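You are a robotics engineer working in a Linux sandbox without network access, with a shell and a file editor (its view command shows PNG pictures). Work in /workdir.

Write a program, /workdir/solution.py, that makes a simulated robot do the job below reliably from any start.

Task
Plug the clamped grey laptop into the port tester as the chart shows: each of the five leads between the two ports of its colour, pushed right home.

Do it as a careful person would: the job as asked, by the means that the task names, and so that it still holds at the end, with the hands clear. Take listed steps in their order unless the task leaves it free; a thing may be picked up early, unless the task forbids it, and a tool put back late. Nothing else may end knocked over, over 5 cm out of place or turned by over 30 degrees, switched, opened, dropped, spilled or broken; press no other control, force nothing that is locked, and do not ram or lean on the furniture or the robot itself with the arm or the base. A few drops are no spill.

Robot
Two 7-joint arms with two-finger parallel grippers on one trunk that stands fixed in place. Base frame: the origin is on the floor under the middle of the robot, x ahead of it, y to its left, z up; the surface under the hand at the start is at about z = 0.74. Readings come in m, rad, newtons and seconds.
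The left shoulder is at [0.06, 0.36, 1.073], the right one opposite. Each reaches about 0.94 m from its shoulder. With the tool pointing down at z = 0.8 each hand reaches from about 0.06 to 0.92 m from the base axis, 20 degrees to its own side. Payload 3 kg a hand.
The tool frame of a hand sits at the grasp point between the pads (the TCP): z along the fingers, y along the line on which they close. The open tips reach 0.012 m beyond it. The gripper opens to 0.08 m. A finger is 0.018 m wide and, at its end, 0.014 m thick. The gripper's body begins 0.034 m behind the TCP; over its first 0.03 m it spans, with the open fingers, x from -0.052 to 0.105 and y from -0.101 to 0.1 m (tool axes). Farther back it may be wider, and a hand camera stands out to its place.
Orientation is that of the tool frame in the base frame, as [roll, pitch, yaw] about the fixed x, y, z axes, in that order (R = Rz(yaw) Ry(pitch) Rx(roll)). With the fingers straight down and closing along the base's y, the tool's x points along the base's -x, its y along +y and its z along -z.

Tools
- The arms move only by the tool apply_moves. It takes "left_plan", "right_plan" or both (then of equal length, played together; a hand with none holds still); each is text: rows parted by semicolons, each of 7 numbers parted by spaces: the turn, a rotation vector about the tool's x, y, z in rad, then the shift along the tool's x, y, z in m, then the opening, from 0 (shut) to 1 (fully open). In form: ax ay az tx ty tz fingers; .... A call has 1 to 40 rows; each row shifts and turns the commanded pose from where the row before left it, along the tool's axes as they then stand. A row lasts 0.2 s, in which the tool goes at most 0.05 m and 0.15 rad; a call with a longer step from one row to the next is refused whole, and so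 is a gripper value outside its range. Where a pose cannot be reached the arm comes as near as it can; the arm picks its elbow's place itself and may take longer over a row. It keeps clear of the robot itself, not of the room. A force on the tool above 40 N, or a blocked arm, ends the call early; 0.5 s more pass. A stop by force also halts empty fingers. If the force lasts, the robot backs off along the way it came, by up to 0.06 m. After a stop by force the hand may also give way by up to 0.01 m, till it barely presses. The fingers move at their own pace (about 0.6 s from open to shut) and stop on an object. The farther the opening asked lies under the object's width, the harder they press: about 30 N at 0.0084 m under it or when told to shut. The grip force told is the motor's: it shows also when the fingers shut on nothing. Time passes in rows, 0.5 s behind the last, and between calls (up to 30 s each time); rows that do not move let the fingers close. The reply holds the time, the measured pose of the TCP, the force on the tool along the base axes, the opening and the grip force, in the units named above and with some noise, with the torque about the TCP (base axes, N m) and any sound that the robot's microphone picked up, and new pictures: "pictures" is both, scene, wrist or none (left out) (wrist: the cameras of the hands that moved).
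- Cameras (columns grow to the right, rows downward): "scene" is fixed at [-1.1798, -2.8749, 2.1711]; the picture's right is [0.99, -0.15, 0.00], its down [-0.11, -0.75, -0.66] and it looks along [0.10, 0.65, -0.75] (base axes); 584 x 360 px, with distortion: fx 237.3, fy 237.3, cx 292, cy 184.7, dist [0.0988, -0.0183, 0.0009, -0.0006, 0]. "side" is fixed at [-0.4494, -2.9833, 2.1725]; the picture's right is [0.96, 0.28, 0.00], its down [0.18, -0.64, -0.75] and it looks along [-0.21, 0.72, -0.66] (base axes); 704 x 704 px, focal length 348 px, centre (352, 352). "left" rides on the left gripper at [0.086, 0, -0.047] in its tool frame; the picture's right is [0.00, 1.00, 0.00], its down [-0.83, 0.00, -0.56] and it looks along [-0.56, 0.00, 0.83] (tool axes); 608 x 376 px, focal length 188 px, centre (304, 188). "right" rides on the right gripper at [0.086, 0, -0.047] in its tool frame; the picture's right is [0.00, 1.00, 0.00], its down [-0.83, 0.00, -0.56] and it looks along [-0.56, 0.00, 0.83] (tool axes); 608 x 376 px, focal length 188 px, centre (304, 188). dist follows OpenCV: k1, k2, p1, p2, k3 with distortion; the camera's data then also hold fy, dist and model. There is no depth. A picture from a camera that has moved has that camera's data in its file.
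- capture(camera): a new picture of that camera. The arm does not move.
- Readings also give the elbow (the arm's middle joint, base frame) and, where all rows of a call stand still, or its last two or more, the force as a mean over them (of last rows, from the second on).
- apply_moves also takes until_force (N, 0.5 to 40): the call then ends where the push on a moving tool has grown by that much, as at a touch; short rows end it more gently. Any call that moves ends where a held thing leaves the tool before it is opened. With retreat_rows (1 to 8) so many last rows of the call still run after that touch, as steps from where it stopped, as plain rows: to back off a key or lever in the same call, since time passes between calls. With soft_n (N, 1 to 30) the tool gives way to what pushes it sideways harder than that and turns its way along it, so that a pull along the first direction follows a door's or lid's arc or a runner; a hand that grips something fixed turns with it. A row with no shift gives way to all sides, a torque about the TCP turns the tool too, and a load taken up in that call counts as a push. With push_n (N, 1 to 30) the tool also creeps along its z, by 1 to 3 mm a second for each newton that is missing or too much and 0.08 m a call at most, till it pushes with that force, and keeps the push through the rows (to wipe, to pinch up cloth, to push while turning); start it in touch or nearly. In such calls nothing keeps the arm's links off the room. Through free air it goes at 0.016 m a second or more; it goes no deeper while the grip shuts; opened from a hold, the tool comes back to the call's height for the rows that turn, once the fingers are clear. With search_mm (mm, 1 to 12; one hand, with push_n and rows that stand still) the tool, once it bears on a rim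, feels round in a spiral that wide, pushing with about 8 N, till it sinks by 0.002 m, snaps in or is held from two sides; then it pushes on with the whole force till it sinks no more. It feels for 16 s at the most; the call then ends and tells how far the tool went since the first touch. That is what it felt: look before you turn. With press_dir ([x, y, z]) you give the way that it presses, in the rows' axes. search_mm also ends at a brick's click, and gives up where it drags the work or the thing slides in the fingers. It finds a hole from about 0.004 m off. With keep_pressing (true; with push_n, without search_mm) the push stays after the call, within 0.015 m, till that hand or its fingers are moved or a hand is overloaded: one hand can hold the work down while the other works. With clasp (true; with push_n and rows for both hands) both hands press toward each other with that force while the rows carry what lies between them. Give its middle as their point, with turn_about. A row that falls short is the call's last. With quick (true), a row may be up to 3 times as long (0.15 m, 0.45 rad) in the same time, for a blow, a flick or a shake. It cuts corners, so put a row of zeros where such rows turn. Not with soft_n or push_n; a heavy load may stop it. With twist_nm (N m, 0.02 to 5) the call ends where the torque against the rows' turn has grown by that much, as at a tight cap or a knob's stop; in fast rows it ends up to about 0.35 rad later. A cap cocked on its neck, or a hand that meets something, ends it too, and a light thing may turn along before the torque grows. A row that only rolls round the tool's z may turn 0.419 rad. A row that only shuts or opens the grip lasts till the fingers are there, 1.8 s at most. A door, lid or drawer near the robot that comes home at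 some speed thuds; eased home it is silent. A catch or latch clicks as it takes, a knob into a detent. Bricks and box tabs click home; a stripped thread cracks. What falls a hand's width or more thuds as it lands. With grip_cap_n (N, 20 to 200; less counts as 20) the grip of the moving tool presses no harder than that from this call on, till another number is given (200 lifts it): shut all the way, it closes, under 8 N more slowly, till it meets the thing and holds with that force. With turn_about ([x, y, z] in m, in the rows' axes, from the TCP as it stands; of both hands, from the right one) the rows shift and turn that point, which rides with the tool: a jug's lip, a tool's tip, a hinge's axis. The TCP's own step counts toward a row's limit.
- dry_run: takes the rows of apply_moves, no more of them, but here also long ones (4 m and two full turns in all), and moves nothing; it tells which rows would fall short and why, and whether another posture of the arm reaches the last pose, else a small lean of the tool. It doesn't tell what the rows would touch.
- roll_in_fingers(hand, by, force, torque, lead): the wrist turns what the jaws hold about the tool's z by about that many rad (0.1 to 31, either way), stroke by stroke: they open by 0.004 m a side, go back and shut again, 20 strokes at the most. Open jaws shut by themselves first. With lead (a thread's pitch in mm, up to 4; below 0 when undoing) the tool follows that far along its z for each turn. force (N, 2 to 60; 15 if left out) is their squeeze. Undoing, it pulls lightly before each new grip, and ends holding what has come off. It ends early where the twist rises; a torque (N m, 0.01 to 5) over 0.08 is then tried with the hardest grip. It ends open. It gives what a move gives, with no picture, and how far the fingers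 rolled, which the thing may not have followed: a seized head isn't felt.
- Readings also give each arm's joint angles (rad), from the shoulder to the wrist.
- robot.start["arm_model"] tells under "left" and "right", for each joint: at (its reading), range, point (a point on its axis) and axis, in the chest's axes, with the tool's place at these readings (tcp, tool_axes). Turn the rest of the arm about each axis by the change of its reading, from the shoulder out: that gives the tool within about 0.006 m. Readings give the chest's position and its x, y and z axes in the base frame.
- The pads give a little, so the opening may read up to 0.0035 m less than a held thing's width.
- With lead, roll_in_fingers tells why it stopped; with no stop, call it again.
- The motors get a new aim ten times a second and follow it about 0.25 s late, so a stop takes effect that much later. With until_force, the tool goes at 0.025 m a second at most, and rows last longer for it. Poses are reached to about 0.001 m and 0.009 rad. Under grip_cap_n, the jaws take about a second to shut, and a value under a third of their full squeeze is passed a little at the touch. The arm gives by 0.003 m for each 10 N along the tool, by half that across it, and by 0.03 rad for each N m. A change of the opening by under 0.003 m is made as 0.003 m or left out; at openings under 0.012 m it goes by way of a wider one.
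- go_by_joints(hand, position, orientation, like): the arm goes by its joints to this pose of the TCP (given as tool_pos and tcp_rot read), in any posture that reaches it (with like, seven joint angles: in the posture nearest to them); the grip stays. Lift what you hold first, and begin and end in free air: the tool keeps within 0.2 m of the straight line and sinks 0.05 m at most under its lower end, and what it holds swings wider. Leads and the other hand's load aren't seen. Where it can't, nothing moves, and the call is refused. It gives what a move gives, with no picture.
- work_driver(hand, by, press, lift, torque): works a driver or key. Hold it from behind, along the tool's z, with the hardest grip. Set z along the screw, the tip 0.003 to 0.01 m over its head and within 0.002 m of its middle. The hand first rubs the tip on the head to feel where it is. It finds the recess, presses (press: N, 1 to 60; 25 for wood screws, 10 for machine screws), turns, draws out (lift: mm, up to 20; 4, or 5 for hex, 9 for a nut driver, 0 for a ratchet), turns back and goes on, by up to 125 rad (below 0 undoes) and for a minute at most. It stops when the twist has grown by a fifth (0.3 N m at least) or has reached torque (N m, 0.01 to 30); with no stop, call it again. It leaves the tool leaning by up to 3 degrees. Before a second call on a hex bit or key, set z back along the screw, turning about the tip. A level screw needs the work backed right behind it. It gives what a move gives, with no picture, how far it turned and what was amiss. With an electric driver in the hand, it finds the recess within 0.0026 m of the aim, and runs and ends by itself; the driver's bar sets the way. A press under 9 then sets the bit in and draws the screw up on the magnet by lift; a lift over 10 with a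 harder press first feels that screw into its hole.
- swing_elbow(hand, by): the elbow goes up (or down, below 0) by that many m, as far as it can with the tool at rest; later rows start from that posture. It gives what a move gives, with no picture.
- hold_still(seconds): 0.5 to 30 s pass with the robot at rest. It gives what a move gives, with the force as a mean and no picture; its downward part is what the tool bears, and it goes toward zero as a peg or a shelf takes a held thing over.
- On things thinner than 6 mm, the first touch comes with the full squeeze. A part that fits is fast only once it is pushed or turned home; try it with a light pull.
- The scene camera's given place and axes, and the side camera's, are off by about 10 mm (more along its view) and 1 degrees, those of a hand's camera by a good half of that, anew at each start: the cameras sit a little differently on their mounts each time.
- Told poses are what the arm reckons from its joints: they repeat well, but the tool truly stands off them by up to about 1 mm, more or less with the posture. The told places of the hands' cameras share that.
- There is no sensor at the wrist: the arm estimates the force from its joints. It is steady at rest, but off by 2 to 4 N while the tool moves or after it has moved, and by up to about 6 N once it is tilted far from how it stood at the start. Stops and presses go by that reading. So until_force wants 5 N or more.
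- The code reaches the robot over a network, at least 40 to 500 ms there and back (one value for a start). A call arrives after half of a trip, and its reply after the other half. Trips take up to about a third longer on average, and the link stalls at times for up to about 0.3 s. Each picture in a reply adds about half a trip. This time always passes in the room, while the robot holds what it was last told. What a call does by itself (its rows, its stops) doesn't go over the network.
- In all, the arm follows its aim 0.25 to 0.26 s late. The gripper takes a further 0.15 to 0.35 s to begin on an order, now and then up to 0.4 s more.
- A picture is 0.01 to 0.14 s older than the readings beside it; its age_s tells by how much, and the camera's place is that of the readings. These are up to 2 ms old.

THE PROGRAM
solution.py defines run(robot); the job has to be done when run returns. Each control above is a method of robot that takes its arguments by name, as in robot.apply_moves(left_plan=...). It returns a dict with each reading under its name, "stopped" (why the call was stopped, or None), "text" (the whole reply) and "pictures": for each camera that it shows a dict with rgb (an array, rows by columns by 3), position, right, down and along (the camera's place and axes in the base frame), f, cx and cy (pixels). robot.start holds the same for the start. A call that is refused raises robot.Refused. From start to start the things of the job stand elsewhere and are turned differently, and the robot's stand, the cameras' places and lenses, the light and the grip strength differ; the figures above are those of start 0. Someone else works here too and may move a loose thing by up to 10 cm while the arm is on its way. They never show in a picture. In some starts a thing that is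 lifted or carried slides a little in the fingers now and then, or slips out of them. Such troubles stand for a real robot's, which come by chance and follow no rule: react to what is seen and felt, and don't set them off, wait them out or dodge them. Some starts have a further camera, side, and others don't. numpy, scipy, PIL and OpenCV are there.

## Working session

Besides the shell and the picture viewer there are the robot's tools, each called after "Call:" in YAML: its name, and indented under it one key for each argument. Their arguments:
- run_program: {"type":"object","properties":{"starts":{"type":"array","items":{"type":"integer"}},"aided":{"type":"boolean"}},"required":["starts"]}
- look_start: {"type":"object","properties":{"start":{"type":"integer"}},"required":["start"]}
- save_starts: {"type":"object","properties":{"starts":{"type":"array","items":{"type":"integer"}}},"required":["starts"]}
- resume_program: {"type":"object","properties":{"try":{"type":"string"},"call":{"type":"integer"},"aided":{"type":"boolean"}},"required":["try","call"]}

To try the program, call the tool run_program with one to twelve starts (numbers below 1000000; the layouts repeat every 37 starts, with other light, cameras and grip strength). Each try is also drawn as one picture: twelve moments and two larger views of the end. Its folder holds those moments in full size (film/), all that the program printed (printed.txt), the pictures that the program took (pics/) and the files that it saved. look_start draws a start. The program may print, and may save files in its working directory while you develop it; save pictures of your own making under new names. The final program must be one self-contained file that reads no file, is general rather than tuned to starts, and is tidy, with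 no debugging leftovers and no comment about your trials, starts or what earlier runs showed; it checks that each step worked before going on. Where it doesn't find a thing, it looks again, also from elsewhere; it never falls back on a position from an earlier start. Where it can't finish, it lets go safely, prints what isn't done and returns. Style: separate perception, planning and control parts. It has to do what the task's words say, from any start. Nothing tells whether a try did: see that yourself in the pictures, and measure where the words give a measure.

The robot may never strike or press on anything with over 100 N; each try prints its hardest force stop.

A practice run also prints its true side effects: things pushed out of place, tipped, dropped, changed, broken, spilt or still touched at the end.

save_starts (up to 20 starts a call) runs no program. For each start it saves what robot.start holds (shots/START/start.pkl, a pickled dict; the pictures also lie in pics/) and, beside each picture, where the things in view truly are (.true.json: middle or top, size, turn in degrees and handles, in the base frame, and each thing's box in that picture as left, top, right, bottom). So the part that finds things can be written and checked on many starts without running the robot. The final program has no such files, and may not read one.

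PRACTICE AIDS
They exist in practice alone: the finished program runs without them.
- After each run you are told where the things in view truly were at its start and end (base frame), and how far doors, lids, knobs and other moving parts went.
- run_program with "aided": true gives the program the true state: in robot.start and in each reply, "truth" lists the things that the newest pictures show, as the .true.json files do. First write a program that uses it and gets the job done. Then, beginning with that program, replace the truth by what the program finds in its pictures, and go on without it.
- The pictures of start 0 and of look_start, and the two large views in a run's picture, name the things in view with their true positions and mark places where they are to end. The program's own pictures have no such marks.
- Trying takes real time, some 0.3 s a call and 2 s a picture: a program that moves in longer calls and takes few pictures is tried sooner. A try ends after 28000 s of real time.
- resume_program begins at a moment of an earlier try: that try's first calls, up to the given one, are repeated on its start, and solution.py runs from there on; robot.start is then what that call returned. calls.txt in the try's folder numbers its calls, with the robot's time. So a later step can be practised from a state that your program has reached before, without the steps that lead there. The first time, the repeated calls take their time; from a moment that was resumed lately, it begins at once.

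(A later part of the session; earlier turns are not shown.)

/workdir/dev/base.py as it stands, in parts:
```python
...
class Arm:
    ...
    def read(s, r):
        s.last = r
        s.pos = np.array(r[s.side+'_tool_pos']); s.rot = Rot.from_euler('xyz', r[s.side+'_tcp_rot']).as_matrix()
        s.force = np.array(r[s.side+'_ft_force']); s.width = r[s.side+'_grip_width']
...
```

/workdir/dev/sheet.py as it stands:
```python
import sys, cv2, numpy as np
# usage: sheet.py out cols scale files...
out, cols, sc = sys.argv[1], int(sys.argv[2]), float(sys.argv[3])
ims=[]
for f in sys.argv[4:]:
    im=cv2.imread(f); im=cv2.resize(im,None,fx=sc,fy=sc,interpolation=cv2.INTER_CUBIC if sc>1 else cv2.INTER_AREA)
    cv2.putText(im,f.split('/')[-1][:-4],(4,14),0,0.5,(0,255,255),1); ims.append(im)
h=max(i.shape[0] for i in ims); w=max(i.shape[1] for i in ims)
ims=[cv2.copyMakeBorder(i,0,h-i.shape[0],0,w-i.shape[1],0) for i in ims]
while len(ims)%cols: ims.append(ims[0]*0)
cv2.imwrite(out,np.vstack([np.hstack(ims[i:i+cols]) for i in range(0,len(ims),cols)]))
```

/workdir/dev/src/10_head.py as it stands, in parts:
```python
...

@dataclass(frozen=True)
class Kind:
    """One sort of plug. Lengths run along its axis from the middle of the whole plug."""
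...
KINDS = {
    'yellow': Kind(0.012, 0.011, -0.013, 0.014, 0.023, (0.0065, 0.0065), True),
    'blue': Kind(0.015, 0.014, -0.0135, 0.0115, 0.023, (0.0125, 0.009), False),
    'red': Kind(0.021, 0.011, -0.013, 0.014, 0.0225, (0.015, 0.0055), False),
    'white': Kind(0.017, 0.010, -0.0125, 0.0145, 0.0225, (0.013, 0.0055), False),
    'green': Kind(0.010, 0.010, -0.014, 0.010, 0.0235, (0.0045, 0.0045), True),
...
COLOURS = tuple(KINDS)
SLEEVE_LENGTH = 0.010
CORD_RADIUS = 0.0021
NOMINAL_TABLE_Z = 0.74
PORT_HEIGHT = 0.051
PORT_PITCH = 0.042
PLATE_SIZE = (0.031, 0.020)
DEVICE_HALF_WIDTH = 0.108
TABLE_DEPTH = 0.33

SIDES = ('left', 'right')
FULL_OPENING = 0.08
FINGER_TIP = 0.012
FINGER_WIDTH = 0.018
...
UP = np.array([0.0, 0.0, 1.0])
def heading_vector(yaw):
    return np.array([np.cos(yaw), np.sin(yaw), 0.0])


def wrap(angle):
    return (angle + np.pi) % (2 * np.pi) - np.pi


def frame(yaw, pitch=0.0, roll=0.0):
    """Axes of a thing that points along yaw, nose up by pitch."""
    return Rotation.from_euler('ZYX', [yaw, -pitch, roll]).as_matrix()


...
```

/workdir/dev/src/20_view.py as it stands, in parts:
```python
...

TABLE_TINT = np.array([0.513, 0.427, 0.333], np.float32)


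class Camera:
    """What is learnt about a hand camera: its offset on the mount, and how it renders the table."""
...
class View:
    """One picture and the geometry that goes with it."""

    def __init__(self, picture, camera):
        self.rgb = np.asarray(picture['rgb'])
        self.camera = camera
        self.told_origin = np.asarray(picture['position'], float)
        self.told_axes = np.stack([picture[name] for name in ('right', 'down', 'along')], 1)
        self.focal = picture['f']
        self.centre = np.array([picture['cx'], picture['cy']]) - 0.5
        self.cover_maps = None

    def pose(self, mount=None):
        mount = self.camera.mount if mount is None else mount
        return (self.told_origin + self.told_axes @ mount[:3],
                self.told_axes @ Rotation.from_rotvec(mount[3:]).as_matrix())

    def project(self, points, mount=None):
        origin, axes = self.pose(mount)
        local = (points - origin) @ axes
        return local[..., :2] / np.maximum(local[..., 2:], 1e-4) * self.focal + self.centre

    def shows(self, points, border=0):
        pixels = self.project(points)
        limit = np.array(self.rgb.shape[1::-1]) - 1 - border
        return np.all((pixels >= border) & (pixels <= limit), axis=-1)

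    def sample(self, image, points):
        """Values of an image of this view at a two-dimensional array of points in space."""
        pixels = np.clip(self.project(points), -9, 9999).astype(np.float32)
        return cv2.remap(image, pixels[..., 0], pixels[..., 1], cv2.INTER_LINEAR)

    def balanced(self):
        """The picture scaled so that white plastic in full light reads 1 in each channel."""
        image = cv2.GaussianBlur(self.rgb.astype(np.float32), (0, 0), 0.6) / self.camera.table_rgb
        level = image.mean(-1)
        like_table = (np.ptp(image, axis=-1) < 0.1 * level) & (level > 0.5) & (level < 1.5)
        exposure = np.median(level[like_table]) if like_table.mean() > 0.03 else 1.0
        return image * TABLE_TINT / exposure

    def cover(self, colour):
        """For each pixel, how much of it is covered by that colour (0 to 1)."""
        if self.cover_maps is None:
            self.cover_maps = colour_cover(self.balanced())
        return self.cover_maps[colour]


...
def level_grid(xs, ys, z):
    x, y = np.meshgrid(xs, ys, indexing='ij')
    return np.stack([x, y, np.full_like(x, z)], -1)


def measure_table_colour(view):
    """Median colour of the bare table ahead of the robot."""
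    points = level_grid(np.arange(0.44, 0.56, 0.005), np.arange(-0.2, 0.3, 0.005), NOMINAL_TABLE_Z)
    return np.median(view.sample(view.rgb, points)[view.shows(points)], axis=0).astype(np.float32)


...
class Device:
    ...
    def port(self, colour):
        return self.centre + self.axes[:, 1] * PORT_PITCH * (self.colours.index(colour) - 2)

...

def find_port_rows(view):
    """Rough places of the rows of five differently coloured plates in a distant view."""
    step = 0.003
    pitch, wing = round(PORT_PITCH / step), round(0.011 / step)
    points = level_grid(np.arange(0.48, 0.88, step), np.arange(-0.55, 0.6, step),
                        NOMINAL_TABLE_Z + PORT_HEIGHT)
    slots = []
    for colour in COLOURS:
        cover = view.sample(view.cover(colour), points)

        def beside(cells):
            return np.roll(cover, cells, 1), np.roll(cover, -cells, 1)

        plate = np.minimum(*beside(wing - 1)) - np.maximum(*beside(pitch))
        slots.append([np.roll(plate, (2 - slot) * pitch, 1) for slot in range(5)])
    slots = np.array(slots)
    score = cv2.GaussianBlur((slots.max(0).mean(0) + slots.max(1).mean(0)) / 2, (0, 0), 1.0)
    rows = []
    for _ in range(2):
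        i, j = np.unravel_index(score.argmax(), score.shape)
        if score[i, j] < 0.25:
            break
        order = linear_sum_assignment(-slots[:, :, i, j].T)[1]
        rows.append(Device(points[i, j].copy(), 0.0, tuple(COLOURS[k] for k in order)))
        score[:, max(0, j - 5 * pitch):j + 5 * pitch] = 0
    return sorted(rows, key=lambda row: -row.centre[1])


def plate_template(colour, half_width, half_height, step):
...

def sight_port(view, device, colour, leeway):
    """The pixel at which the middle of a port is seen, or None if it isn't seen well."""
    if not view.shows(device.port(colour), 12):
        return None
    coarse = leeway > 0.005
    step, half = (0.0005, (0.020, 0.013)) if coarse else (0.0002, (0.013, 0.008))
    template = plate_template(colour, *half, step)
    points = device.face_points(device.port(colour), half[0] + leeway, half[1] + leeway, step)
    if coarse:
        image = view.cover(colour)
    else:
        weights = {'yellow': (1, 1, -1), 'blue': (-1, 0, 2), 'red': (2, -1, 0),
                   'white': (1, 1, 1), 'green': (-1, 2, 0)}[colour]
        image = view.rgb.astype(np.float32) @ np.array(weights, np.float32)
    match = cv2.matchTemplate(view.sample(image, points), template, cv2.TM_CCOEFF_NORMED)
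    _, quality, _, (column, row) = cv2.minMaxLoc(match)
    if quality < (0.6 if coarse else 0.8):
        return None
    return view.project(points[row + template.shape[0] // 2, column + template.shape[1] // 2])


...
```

View /workdir/view/a.png

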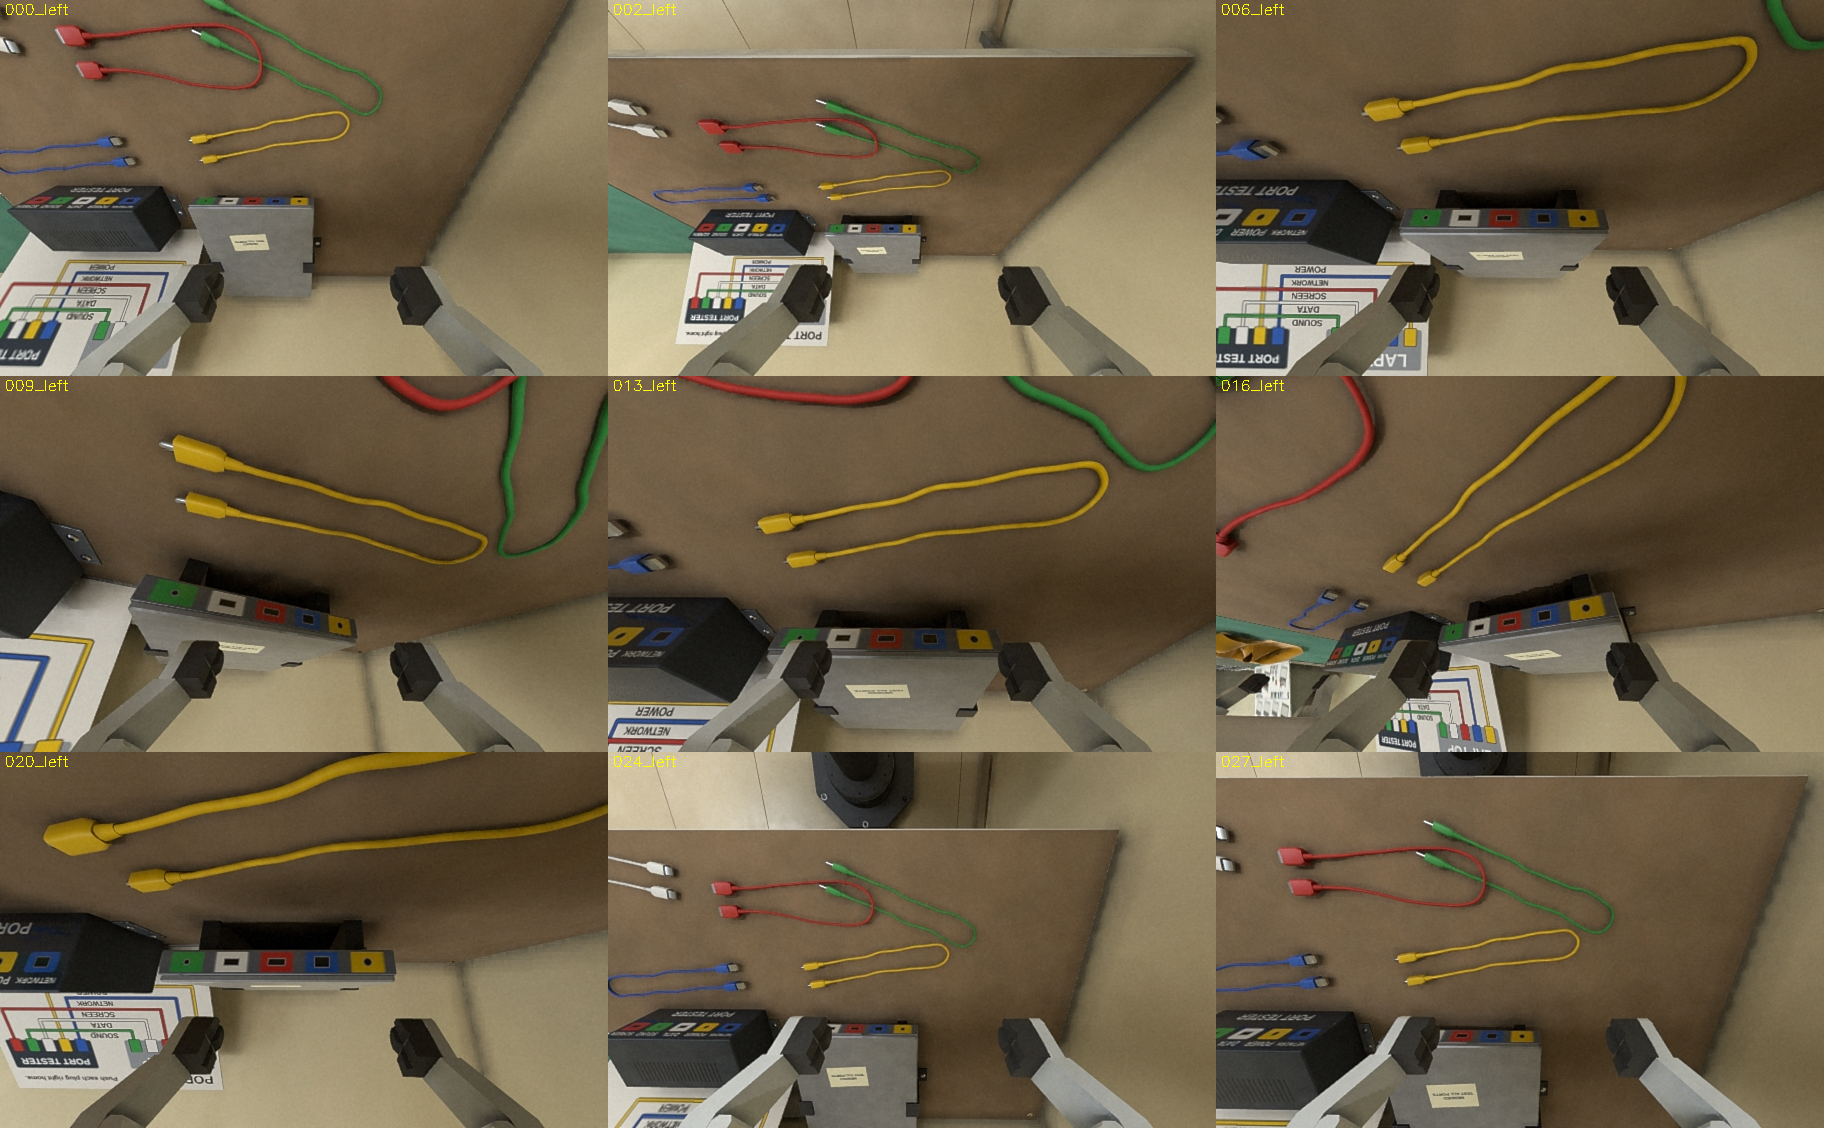

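```bash
cd /workdir && cat > dev/t_cal.py <<'EOF'
import sys,pickle,numpy as np
sys.path.insert(0,'.')
exec(open('dev/src/10_head.py').read()); exec(open('dev/src/20_view.py').read())
for st in (0,1,6):
    rec=pickle.load(open(f'runs/009_start{st}/rec.pkl','rb'))
    for s in SIDES:
        cam=Camera(); v=View([p for a,p,t in rec['first'] if a==s][0],cam); cam.table_rgb=measure_table_colour(v)
        rows=find_port_rows(v); d=rows[0 if s=='left' else -1]
        c=View([p for a,p,t in rec['cal'] if a==s][0],cam)
        print(st,s,d.centre.round(3),[(k,None if (px:=sight_port(c,d,k,0.035)) is None else (px-c.project(d.port(k))).round(0).tolist()) for k in d.colours])
EOF
python3 dev/t_cal.py; grep -v '^None' runs/009_start0/printed.txt | cut -c1-250 | head -20
```

```text
0 left [0.732 0.131 0.791] [('green', [-7.0, 2.0]), ('white', [-5.0, 2.0]), ('red', [8.0, 29.0]), ('blue', [20.0, 27.0]), ('yellow', [-21.0, 26.0])]
0 right [ 0.729 -0.175  0.791] [('red', [1.0, -3.0]), ('green', [1.0, -3.0]), ('white', [0.0, -3.0]), ('yellow', [13.0, 21.0]), ('blue', [1.0, -3.0])]
1 left [0.579 0.119 0.791] [('green', [0.0, -2.0]), ('white', [-0.0, -1.0]), ('red', [0.0, -2.0]), ('blue', [-2.0, 24.0]), ('yellow', [-14.0, 26.0])]
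1 right [ 0.579 -0.187  0.791] [('red', [-0.0, 4.0]), ('green', [-0.0, 4.0]), ('white', [-0.0, 4.0]), ('yellow', [-0.0, 4.0]), ('blue', [-0.0, 4.0])]
6 left [0.798 0.278 0.791] [('green', [-2.0, -4.0]), ('white', [-1.0, -3.0]), ('red', [-0.0, -3.0]), ('blue', [1.0, -3.0]), ('yellow', [2.0, -3.0])]
6 right [ 0.786 -0.031  0.791] [('red', [-6.0, 2.0]), ('green', [-3.0, 2.0]), ('white', [1.0, 2.0]), ('yellow', [3.0, 2.0]), ('blue', [6.0, 2.0])]
left [Device(centre=array([0.732, 0.131, 0.791]), yaw=0.0, colours=('green', 'white', 'red', 'blue', 'yellow'), top=0.028, depth=0.1), Device(centre=array([ 0.732, -0.181,  0.791]), yaw=0.0, colours=('red', 'green', 'white', 'yellow', 'blue'), top=0.
right [Device(centre=array([0.729, 0.134, 0.791]), yaw=0.0, colours=('green', 'white', 'red', 'blue', 'yellow'), top=0.028, depth=0.1), Device(centre=array([ 0.729, -0.175,  0.791]), yaw=0.0, colours=('red', 'green', 'white', 'yellow', 'blue'), top=0
left 0 [0.7018 0.1395 0.7951] -0.8575 [-0.     -0.0351  0.0092 -0.045   0.0198  0.0912]
right 5 [ 0.7268 -0.1751  0.7905] 0.0031 [-0.      0.0018 -0.0012 -0.0017 -0.0028 -0.0043]
left 0 [0.7131 0.2984 0.8732] -1.0591 [ 0.1568 -0.0022  0.0182 -0.3078 -0.0935  0.0339]
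right 23 [ 0.7261 -0.1796  0.7915] -0.0031 [-0.0033  0.0033 -0.0026  0.0027 -0.0086 -0.002 ]
```

```bash
cd /workdir && python3 dev/sheet.py view/a.png 3 1 shots/13/pics/000_right.png shots/26/pics/000_right.png shots/32/pics/000_right.png shots/18/pics/000_left.png shots/27/pics/000_right.png shots/6/pics/000_left.png; python3 - <<'EOF'
import json,glob
for s,c in ((13,'blue'),(26,'blue'),(32,'blue'),(18,'yellow'),(27,'blue'),(6,'yellow')):
    seen=set()
    for f in glob.glob(f'shots/{s}/pics/*.true.json'):
        for t in json.load(open(f))['things']:
            if t['name'].startswith(c) or 'tester' in t['name'] or 'laptop' in t['name']:
                k=json.dumps({a:b for a,b in t.items() if a not in('box','size')})
                if k not in seen: seen.add(k); print(s,k[:260])
EOF
```

```text
13 {"name": "blue network lead", "centre": [0.694, -0.125, 0.794], "corners": [[0.66, -0.051, 0.747], [0.668, -0.206, 0.8], [0.685, -0.205, 0.839], [0.73, -0.062, 0.8]], "top_z": 0.856}
13 {"name": "blue network plug", "centre": [0.683, -0.014, 0.747], "yaw": 29.0, "tilt": 90, "foot_top_z": [0.74, 0.754]}
13 {"name": "blue network plug", "centre": [0.65, -0.032, 0.747], "yaw": 29.0, "tilt": 90, "foot_top_z": [0.74, 0.754]}
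26 {"name": "blue network lead", "centre": [0.741, -0.107, 0.794], "corners": [[0.69, -0.03, 0.746], [0.718, -0.183, 0.811], [0.77, -0.171, 0.851], [0.722, -0.01, 0.747]], "top_z": 0.852}
26 {"name": "blue network plug", "centre": [0.711, 0.008, 0.747], "yaw": 32.0, "tilt": 90, "foot_top_z": [0.74, 0.754]}
26 {"name": "blue network plug", "centre": [0.679, -0.012, 0.748], "yaw": 32.0, "tilt": 94, "foot_top_z": [0.739, 0.756]}
32 {"name": "blue network lead", "centre": [0.723, -0.083, 0.806], "corners": [[0.629, -0.048, 0.747], [0.786, -0.13, 0.873], [0.801, -0.112, 0.843], [0.661, -0.026, 0.747]], "top_z": 0.876}
32 {"name": "blue network plug", "centre": [0.649, -0.009, 0.747], "yaw": 34.0, "tilt": 90, "foot_top_z": [0.74, 0.754]}
32 {"name": "blue network plug", "centre": [0.617, -0.03, 0.747], "yaw": 34.0, "tilt": 90, "foot_top_z": [0.74, 0.754]}
18 {"name": "yellow power lead", "centre": [0.772, 0.175, 0.786], "corners": [[0.693, 0.103, 0.746], [0.723, 0.08, 0.745], [0.837, 0.219, 0.835], [0.795, 0.252, 0.825]], "top_z": 0.836}
18 {"name": "yellow power plug", "centre": [0.71, 0.064, 0.745], "yaw": 143.0, "tilt": 90, "foot_top_z": [0.74, 0.751]}
18 {"name": "yellow power plug", "centre": [0.68, 0.087, 0.745], "yaw": 143.0, "tilt": 90, "foot_top_z": [0.74, 0.751]}
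27 {"name": "blue network lead", "centre": [0.689, -0.101, 0.743], "corners": [[0.633, -0.19, 0.742], [0.659, -0.201, 0.742], [0.737, 0.011, 0.747], [0.735, 0.015, 0.747]], "top_z": 0.748}
27 {"name": "blue network plug", "centre": [0.724, 0.033, 0.747], "yaw": 32.0, "tilt": 90, "foot_top_z": [0.74, 0.754]}
27 {"name": "blue network plug", "centre": [0.691, 0.013, 0.747], "yaw": 32.0, "tilt": 90, "foot_top_z": [0.74, 0.754]}
6 {"name": "yellow power lead", "centre": [0.763, 0.239, 0.743], "corners": [[0.683, 0.149, 0.745], [0.715, 0.129, 0.745], [0.833, 0.315, 0.742], [0.81, 0.333, 0.742]], "top_z": 0.746}
6 {"name": "yellow power plug", "centre": [0.704, 0.111, 0.745], "yaw": 147.0, "tilt": 90, "foot_top_z": [0.74, 0.751]}
6 {"name": "yellow power plug", "centre": [0.672, 0.132, 0.745], "yaw": 147.0, "tilt": 90, "foot_top_z": [0.74, 0.751]}
```

View /workdir/view/a.png

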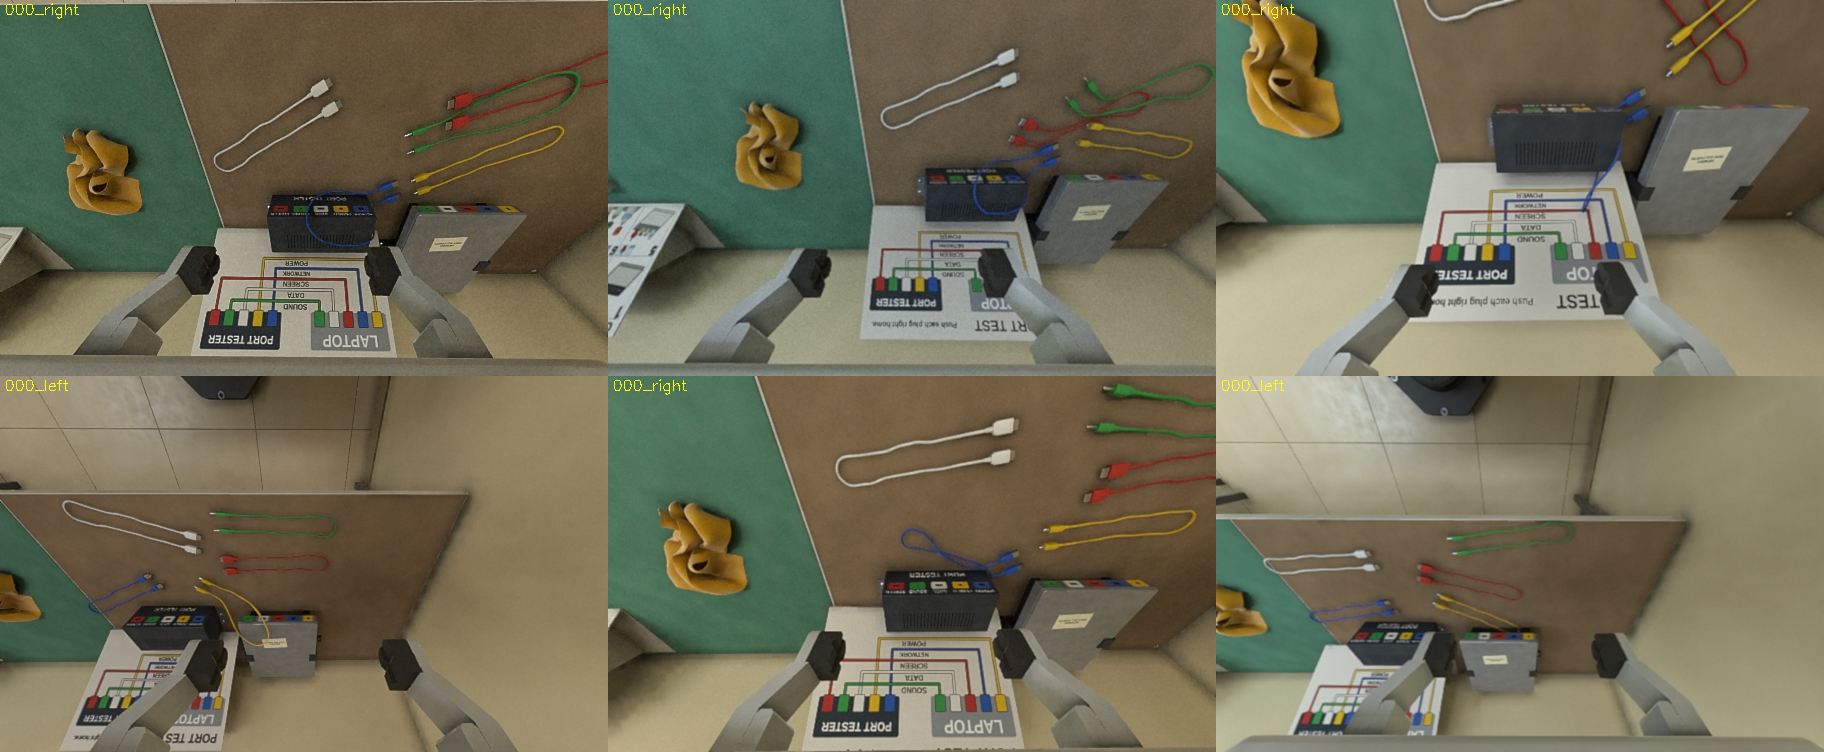

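```bash
cd /workdir && python3 - <<'EOF'
import re
s=open('dev/src/20_view.py').read()
s=s.replace('''    def __init__(self, picture, camera):
        self.rgb = np.asarray(picture['rgb'])
        self.camera = camera
''','''    def __init__(self, picture, camera, fingers=()):
        self.rgb = np.asarray(picture['rgb'])
        self.camera = camera
        self.fingers = list(fingers)
''')
s=s.replace('''    def balanced(self):''','''    def pixel_size(self, points):
        """The length that one pixel spans at these points."""
        return np.linalg.norm(points - self.pose()[0], axis=-1) / self.focal

    def unobstructed(self, solids=()):
        """1 at the pixels that show neither the fingers nor one of the solids (sets of corners)."""
        mask = np.ones(self.rgb.shape[:2], np.float32)
        for corners in [*self.fingers, *solids]:
            outline = cv2.convexHull(np.clip(self.project(corners), -9999, 9999).astype(np.int32))
            cv2.fillConvexPoly(mask, outline, 0)
        return cv2.erode(mask, np.ones((3, 3)))

    def balanced(self):''')
a=s.index('@dataclass\nclass Device'); b=s.index('def find_port_rows')
s=s[:a]+'''def box_corners(low, high):
    return np.array(list(itertools.product(*zip(low, high))))


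@dataclass
class Device:
    """A box with a row of five ports in its face. The colours run from right to left."""
    centre: np.ndarray
    yaw: float
    colours: tuple
    seated: set = field(default_factory=set)

    @property
    def axes(self):
        return frame(self.yaw)

    def offset(self, colour):
        return PORT_PITCH * (self.colours.index(colour) - 2)

    def port(self, colour):
        return self.centre + self.axes[:, 1] * self.offset(colour)

    def face_points(self, middle, half_width, half_height, step):
        across, up = np.meshgrid(np.arange(-half_width, half_width + step / 2, step),
                                 np.arange(-half_height, half_height + step / 2, step))
        return middle + across[..., None] * self.axes[:, 1] + up[..., None] * UP

    def boxes(self):
        """The body and each seated plug as (low corner, high corner) in the device's own axes."""
        boxes = [((0, -DEVICE_HALF_WIDTH, -PORT_HEIGHT), (DEVICE_DEPTH, DEVICE_HALF_WIDTH, DEVICE_TOP))]
        for colour in self.seated:
            kind, middle = KINDS[colour], self.offset(colour)
            boxes.append(((kind.rear - kind.front - SLEEVE_LENGTH, middle - kind.width / 2, -kind.height / 2),
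                          (0, middle + kind.width / 2, kind.height / 2)))
        return boxes

    def solids(self):
        return [self.centre + box_corners(*box) @ self.axes.T for box in self.boxes()]


'''+s[b:]
a=s.index('def sight_port')
s=s[:a]+'''def best_shift(view, device, colours, leeway, fine):
    """How far these ports together are seen off their places on the face, and how well they match."""
    step, half = (0.0002, (0.013, 0.008)) if fine else (0.0005, (0.020, 0.013))
    total = 0
    for colour in colours:
        image = view.rgb.astype(np.float32) @ CONTRAST[colour] if fine else view.cover(colour)
        points = device.face_points(device.port(colour), half[0] + leeway, half[1] + leeway, step)
        total = total + cv2.matchTemplate(view.sample(image, points), plate_template(colour, *half, step),
                                          cv2.TM_CCOEFF_NORMED)
    _, quality, _, (column, row) = cv2.minMaxLoc(total / len(colours))
    return (column * step - leeway) * device.axes[:, 1] + (row * step - leeway) * UP, quality


def sight_ports(view, device, leeway):
    """The pixels at which the middles of the ports are seen, as pairs (colour, pixel)."""
    colours = [colour for colour in device.colours if view.shows(device.port(colour), 12)]
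    fine = leeway < 0.005
    groups = [[colour] for colour in colours] if fine else [colours] * (len(colours) > 2)
    sightings = []
    for group in groups:
        shift, quality = best_shift(view, device, group, leeway, fine)
        if quality > (0.8 if fine else 0.4):
            sightings += [(colour, view.project(device.port(colour) + shift)) for colour in group]
    return sightings


def calibrate(camera, device, views, leeways):
    """Fit the camera's mount and the device's place to the ports in the views.

    Returns the number of sightings that agree with the result.
    """
    agreeing = 0
    for leeway in leeways:
        sightings = [(view, *sighting) for view in views for sighting in sight_ports(view, device, leeway)]
        if len(sightings) < 3:
            return 0

        def misfit(values):
            trial = Device(values[6:9], values[9], device.colours)
            errors = [view.project(trial.port(colour), values[:6]) - pixel
                      for view, colour, pixel in sightings]
            priors = [values[:3] / 0.006, values[3:6] / 0.012,
                      [(values[8] - NOMINAL_TABLE_Z - PORT_HEIGHT) / 0.002, values[9] / 0.1]]
            return np.concatenate(errors + [0.3 * np.concatenate(priors)])

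        fit = least_squares(misfit, np.r_[camera.mount, device.centre, device.yaw],
                            loss='soft_l1', f_scale=0.5, x_scale=0.01)
        camera.mount, device.centre, device.yaw = fit.x[:6], fit.x[6:9], fit.x[9]
        errors = np.linalg.norm(fit.fun[:2 * len(sightings)].reshape(-1, 2), axis=1)
        agreeing = int((errors < 0.8).sum())
    return agreeing


'''
s=s.replace('''TABLE_TINT = np.array([0.513, 0.427, 0.333], np.float32)
''','''TABLE_TINT = np.float32([0.513, 0.427, 0.333])
CONTRAST = {'yellow': np.float32([1, 1, -1]), 'blue': np.float32([-1, 0, 2]), 'red': np.float32([2, -1, 0]),
            'white': np.float32([1, 1, 1]), 'green': np.float32([-1, 2, 0])}
''')
open('dev/src/20_view.py','w').write(s)
h=open('dev/src/10_head.py').read()
h=h.replace("DEVICE_HALF_WIDTH = 0.108\n","DEVICE_HALF_WIDTH = 0.108\nDEVICE_DEPTH = 0.12\nDEVICE_TOP = 0.028\n")
open('dev/src/10_head.py','w').write(h)
EOF
cat > dev/src/30_table.py <<'EOF'
@dataclass
class Plug:
    """A plug as it is seen, with the points of its cord from the sleeve on."""
    colour: str
    position: np.ndarray
    heading: float
    quality: float
    cord: np.ndarray = None


def plug_silhouette(colour, slant, along, across, blur):
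    """How a plug covers the level plane through its axis, for rays that rise along slant."""
    kind = KINDS[colour]
    half, sleeve_end = kind.width / 2, kind.rear - SLEEVE_LENGTH
    nose = ([(kind.front, kind.hole[0] / 2), (kind.tip, kind.hole[0] / 2)], kind.hole[1] / 2,
            0.4 if colour == 'white' else 0.0)
    parts = [([(sleeve_end - 0.02, CORD_RADIUS), (sleeve_end, CORD_RADIUS)], 0.001, 1.0),
             ([(sleeve_end, 0.0025), (kind.rear, 0.0035)], 0.0015, 1.0),
             ([(kind.rear, 0.6 * half), (kind.rear + 0.005, half), (kind.front, half)], 0.42 * kind.height, 1.0)]
    parts.insert(len(parts) if slant[0] > 0 else 0, nose)
    zoom = 3
    step = (along[1] - along[0]) / zoom
    canvas = np.zeros((len(along) * zoom, len(across) * zoom), np.float32)
    for outline, half_height, value in parts:
        corners = np.array([np.array([x, side * y]) + level * slant for x, y in outline
                            for side in (-1, 1) for level in (-half_height, half_height)])
        cells = (corners - (along[0], across[0])) / step + (zoom - 1) / 2
        cv2.fillConvexPoly(canvas, cv2.convexHull(np.int32(np.round(cells[:, ::-1]))), value)
    canvas = cv2.resize(canvas, (len(across), len(along)), interpolation=cv2.INTER_AREA)
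    return cv2.GaussianBlur(canvas, (0, 0), blur / (step * zoom))


class Survey:
    """What a set of views shows of the leads."""

    STEP = 0.001

    def __init__(self, views, devices):
        self.views = views
        solids = [solid for device in devices for solid in device.solids()]
        self.clear = [view.unobstructed(solids) for view in views]
        self.evidence = {colour: [self.colour_evidence(view, clear, colour)
                                  for view, clear in zip(views, self.clear)] for colour in COLOURS}
        self.face = np.mean([device.centre[0] for device in devices])
        self.level = np.mean([device.centre[2] for device in devices]) - PORT_HEIGHT
        sides = [device.centre[1] for device in devices]
        self.corner = np.array([self.face - TABLE_DEPTH, min(sides) - TABLE_MARGIN])
        self.grid = level_grid(np.arange(self.corner[0], self.face + 0.06, self.STEP),
                               np.arange(self.corner[1], max(sides) + TABLE_MARGIN, self.STEP),
                               self.level + 0.004)
        weights = [self.weight(index, self.grid) for index in range(len(views))]
        self.seen = sum(weights) > 0
        self.maps = {colour: sum(weight * view.sample(view.cover(colour), self.grid)
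                                 for view, weight in zip(views, weights)) / (sum(weights) + 1e-9)
                     for colour in COLOURS}

    @staticmethod
    def colour_evidence(view, clear, colour):
        """The cover by a colour, with a middling value where something else may hide it."""
        others = np.max([view.cover(other) for other in COLOURS if other != colour], axis=0)
        return clear * np.maximum(view.cover(colour), 0.3 * others)

    def weight(self, index, points):
        """How well one of the views shows each of a two-dimensional array of points."""
        view = self.views[index]
        return np.float32(view.sample(self.clear[index], points) * (0.001 / view.pixel_size(points)) ** 6)

    def cells(self, points):
        """Row and column of the maps under each point."""
        cells = np.round((points[..., :2] - self.corner) / self.STEP).astype(int)
        return tuple(np.moveaxis(np.clip(cells, 0, np.array(self.seen.shape) - 1), -1, 0))

    def match_plug(self, colour, position, headings, leeway):
        """The plug that fits the views best, with its middle within leeway of a position."""
        kind, step = KINDS[colour], self.STEP
        reach = round(leeway / step)
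        along = np.arange(kind.rear - SLEEVE_LENGTH - 0.008, kind.tip + 0.008, step)
        half = round((kind.width / 2 + 0.009) / step)
        across = np.arange(-half, half + 1) * step
        patch = level_grid(along[0] + np.arange(-reach, len(along) + reach) * step,
                           np.arange(-half - reach, half + reach + 1) * step, 0.0)
        around = position + level_grid([-0.015, 0, 0.015], [-0.015, 0, 0.015], 0.0)
        weights = np.array([self.weight(index, around).min() for index in range(len(self.views))])
        best = Plug(colour, position, 0.0, -np.inf)
        if not weights.any():
            return best
        weights = np.where(weights > 0.1 * weights.max(), weights, 0)
        for heading in headings:
            axes, misfit = frame(heading), 0
            for view, image, weight in zip(self.views, self.evidence[colour], weights / weights.sum()):
                if weight:
                    ray = (view.pose()[0] - position) @ axes
                    template = plug_silhouette(colour, ray[:2] / ray[2], along, across,
                                               0.8 * view.pixel_size(position))
                    errors = cv2.matchTemplate(view.sample(image, position + patch @ axes.T),
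                                               template, cv2.TM_SQDIFF)
                    misfit = misfit + weight * errors / np.sum(template ** 2)
            row, column = np.unravel_index(misfit.argmin(), misfit.shape)
            if 1 - misfit[row, column] > best.quality:
                shift = axes @ (np.array([row - reach, column - reach, 0]) * step)
                best = Plug(colour, position + shift, wrap(heading), 1 - float(misfit[row, column]))
        return best

    def fit_plug(self, colour, position, headings, leeway):
        rough = self.match_plug(colour, position, headings, leeway)
        return self.match_plug(colour, rough.position, rough.heading + np.radians(np.arange(-9, 10, 3)), 0.003)

    def find_plugs(self, colour, count):
        """Up to so many plugs of a colour that lie on the table, each with its cord."""
        thickness = cv2.GaussianBlur(self.maps[colour], (0, 0), 0.004 / self.STEP)
        candidates = []
        for _ in range(count + 4):
            _, peak, _, (column, row) = cv2.minMaxLoc(thickness)
            if peak < 0.3:
                break
            cv2.circle(thickness, (column, row), round(0.016 / self.STEP), 0, -1)
            position = np.r_[self.grid[row, column, :2], self.level + KINDS[colour].height / 2]
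            candidates.append(self.fit_plug(colour, position, np.radians(np.arange(0, 360, 15)), 0.009))
        plugs = []
        for plug in sorted(candidates, key=lambda plug: -plug.quality):
            if plug.quality > PLUG_QUALITY and not any(overlap(plug, other) for other in plugs):
                plug.cord = self.trace_cord(plug)
                plugs.append(plug)
        return plugs[:count]

    def trace_cord(self, plug, length=0.26):
        """Follow the cord from a plug's sleeve for as long as it can be seen."""
        ridge = cv2.GaussianBlur(self.maps[plug.colour], (0, 0), 1.5)
        direction = plug.heading + np.pi
        points = [plug.position + heading_vector(direction) * (SLEEVE_LENGTH - KINDS[plug.colour].rear)]
        turns = np.radians(np.arange(-40, 41, 4))
        ahead = np.arange(0.003, 0.015, 0.001)
        while len(points) * CORD_STEP < length:
            rays = np.array([heading_vector(direction + turn) for turn in turns])
            scores = ridge[self.cells(points[-1] + rays[:, None] * ahead[:, None])].mean(1) - 0.15 * turns ** 2
            if scores.max() < 0.2:
                break
            direction += turns[scores.argmax()]
            points.append(points[-1] + heading_vector(direction) * CORD_STEP)
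        return np.array(points)

    def clutter(self, plug=None):
        """A map of all leads, without the given plug and the traced part of its cord."""
        maps = dict(self.maps)
        if plug is not None:
            kind = KINDS[plug.colour]
            own = maps[plug.colour] = maps[plug.colour].copy()
            axis = plug.position + np.outer([kind.rear + 0.004, kind.front], heading_vector(plug.heading))
            for line, width in ((axis, kind.width + 0.012), (np.r_[axis, plug.cord], 0.011)):
                cv2.polylines(own, [np.int32(np.c_[self.cells(line)[::-1]])], False, 0, round(width / self.STEP))
        return np.max(list(maps.values()), axis=0)


def overlap(plug, other):
    """Whether two sightings are of the same plug."""
    along, across, _ = abs((plug.position - other.position) @ frame(other.heading))
    return along < 0.022 and across < 0.7 * KINDS[plug.colour].width


EOF
python3 - <<'EOF'
h=open('/workdir/dev/src/10_head.py').read()
h=h.replace("TABLE_DEPTH = 0.33\n","TABLE_DEPTH = 0.33\nTABLE_MARGIN = 0.30\nCORD_STEP = 0.005\nPLUG_QUALITY = 0.4\n")
open('/workdir/dev/src/10_head.py','w').write(h)
EOF
cat > dev/lib.py <<'EOF'
import glob,pickle,json,time,sys
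for _f in sorted(glob.glob('/workdir/dev/src/*.py')): exec(compile(open(_f).read(),_f,'exec'))
BGR={'yellow':(0,220,255),'blue':(255,90,30),'red':(30,30,255),'white':(255,255,255),'green':(40,220,40)}
def true_plugs(truth):
    th=truth['things'] if isinstance(truth,dict) else truth
    return [(t['name'].split()[0],np.array(t['centre']),np.radians(t['yaw']+90),t.get('tilt'),t.get('foot_top_z')) for t in th if t['name'].endswith('plug')]
def draw_survey(sv,plugs):
    im=np.zeros(sv.seen.shape+(3,),np.float32)+40*sv.seen[...,None]
    for c in COLOURS: im=np.maximum(im,sv.maps[c][...,None]*np.float32(BGR[c])*0.8)
    im=np.ascontiguousarray(im.astype(np.uint8))
    px=lambda p:tuple(int(v) for v in sv.cells(np.asarray(p))[::-1])
    for p in plugs:
        cv2.arrowedLine(im,px(p.position),px(p.position+0.035*heading_vector(p.heading)),(255,0,255),1)
        if p.cord is not None:
            for q in p.cord[::2]: cv2.circle(im,px(q),0,(0,0,0),-1)
    return im[::-1,::-1].copy()
EOF
cat > dev/t_cal.py <<'EOF'
exec(open('/workdir/dev/lib.py').read())
ims=[]
for st in (0,1,6):
    rec=pickle.load(open(f'runs/009_start{st}/rec.pkl','rb')); cams={};dev={}
    for s in SIDES:
        cam=cams[s]=Camera(); v=View([p for a,p,t in rec['first'] if a==s][0],cam); cam.table_rgb=measure_table_colour(v)
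        rows=find_port_rows(v); d=dev[s]=rows[0 if s=='left' else -1]
        vs=[View(p,cam) for a,p,t in rec['cal'] if a==s]
        t0=time.time(); n=calibrate(cam,d,vs[:1],(0.03,0.004)); print(st,s,n,d.centre.round(4),round(d.yaw,4),cam.mount.round(4))
        n=calibrate(cam,d,vs,(0.015,0.004,0.002)); print(st,s,n,d.centre.round(4),round(d.yaw,4),cam.mount.round(4),round(time.time()-t0,1))
    t0=time.time()
    sv=Survey([View(p,cams[a]) for a,p,t in rec['survey2']],list(dev.values()))
    t1=time.time()
    plugs=[p for c in COLOURS for p in sv.find_plugs(c,3)]
    print('time',t1-t0,time.time()-t1)
    tp=[x for a,p,t in rec['survey2'] for x in true_plugs(t)]
    for p in plugs:
        t=min([x for x in tp if x[0]==p.colour],key=lambda x:np.linalg.norm(x[1]-p.position))
        print('  ',p.colour,round(p.quality,2),((p.position-t[1])@frame(t[2])*1000).round(1),round(np.degrees(wrap(p.heading-t[2]))),len(p.cord))
    ims.append(draw_survey(sv,plugs))
cv2.imwrite('view/a.png',np.vstack([i[:385,:900] for i in ims]))
EOF
python3 dev/t_cal.py
```

```text
0 left 4 [0.7206 0.129  0.7916] -0.0102 [-0.     -0.0054  0.0032  0.0043 -0.0001 -0.0004]
0 left 24 [0.7267 0.1258 0.7912] -0.0049 [-0.0004 -0.0023  0.0094  0.0051 -0.0136  0.0001] 0.6
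0 right 5 [ 0.7268 -0.175   0.7907] -0.0 [-0.      0.002  -0.0013 -0.0019 -0.0024 -0.0038]
0 right 23 [ 0.7261 -0.1797  0.7914] -0.0024 [-0.0035  0.0033 -0.0025  0.003  -0.0078 -0.0023] 0.6
time 0.3486952781677246 1.2805569171905518
   yellow 0.97 [-1.4 -1.4  0.8] -1 52
   yellow 0.96 [-1.2 -0.4  0.8] -1 52
   yellow 0.56 [-230.6   -1.8    0.8] -175 45
   blue 0.99 [-0.7  0.7  0.3] -1 52
   blue 0.98 [-1.7  0.8  0.3] -1 52
   blue 0.42 [-54.6   0.8   0.3] -178 9
   red 0.97 [-1.3 -0.6  0.8] 0 52
   red 0.96 [-1.3 -0.6  0.8] 0 52
   white 0.63 [-248.5   15.1    0.3] 90 52
   white 0.43 [-143.8   38.6    0.3] 93 52
   green 0.97 [-0.4 -0.8  0.3] -1 52
   green 0.95 [-1.1 -1.2  0.3] -1 52
   green 0.53 [-45.5   0.5   0.3] 176 7
1 left 5 [0.5771 0.1198 0.7908] 0.0055 [ 0.      0.0014 -0.0009 -0.0013  0.0046  0.0075]
1 left 24 [0.5765 0.1249 0.7913] 0.0002 [ 0.0057  0.0025 -0.0019  0.0031  0.0025  0.0107] 0.5
1 right 5 [ 0.5803 -0.1878  0.7914] -0.0023 [-0.     -0.0029  0.0019  0.0027 -0.001  -0.0015]
1 right 25 [ 0.5758 -0.1796  0.791 ] 0.0035 [ 0.0079 -0.0069 -0.0015 -0.0025 -0.0007 -0.004 ] 0.6
time 0.33161449432373047 0.3029747009277344
   yellow 0.91 [-0.4 -0.2  0.7] 2 45
   yellow 0.4 [-51.1   1.3   0.7] 179 11
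   blue 0.97 [-1.4  0.6  0.2] -1 22
   blue 0.97 [-1.2  0.7  0.2] 0 13
6 left 5 [0.7909 0.2781 0.7909] -0.0059 [ 0.      0.0006 -0.0004 -0.0005 -0.0004 -0.0007]
6 left 25 [0.777  0.2742 0.7917] -0.0017 [-0.0048 -0.0059 -0.0125  0.0024  0.004  -0.003 ] 0.5
6 right 4 [ 0.773  -0.0313  0.7916] -0.0115 [-0.     -0.0053  0.0032  0.0041  0.0012  0.0016]
6 right 25 [ 0.7768 -0.03    0.7918] -0.0009 [ 0.0009 -0.0034  0.0077  0.0018  0.0043 -0.0031] 0.7
time 0.28834986686706543 1.0614814758300781
   yellow 0.96 [0.9 0.4 1.3] 3 22
   yellow 0.95 [0.5 0.8 1.3] 0 34
   yellow 0.52 [-44.8   0.8   1.3] 177 8
   blue 0.99 [-0.6  0.5  0.8] -1 24
   blue 0.98 [-0.4  0.5  0.8] -1 52
   blue 0.44 [-224.3    9.8    0.8] 38 21
   red 0.97 [0.5 0.6 1.3] -1 52
   red 0.97 [0.4 0.5 1.3] -1 52
   white 0.7 [-249.4 -250.5    0.8] 130 52
   white 0.63 [ 494.4 -318.1    0.8] 49 52
   green 0.96 [0.8 0.6 0.8] 1 52
   green 0.96 [2.  0.6 0.8] -2 52
   green 0.44 [-45.1   0.4   0.8] -179 7
```

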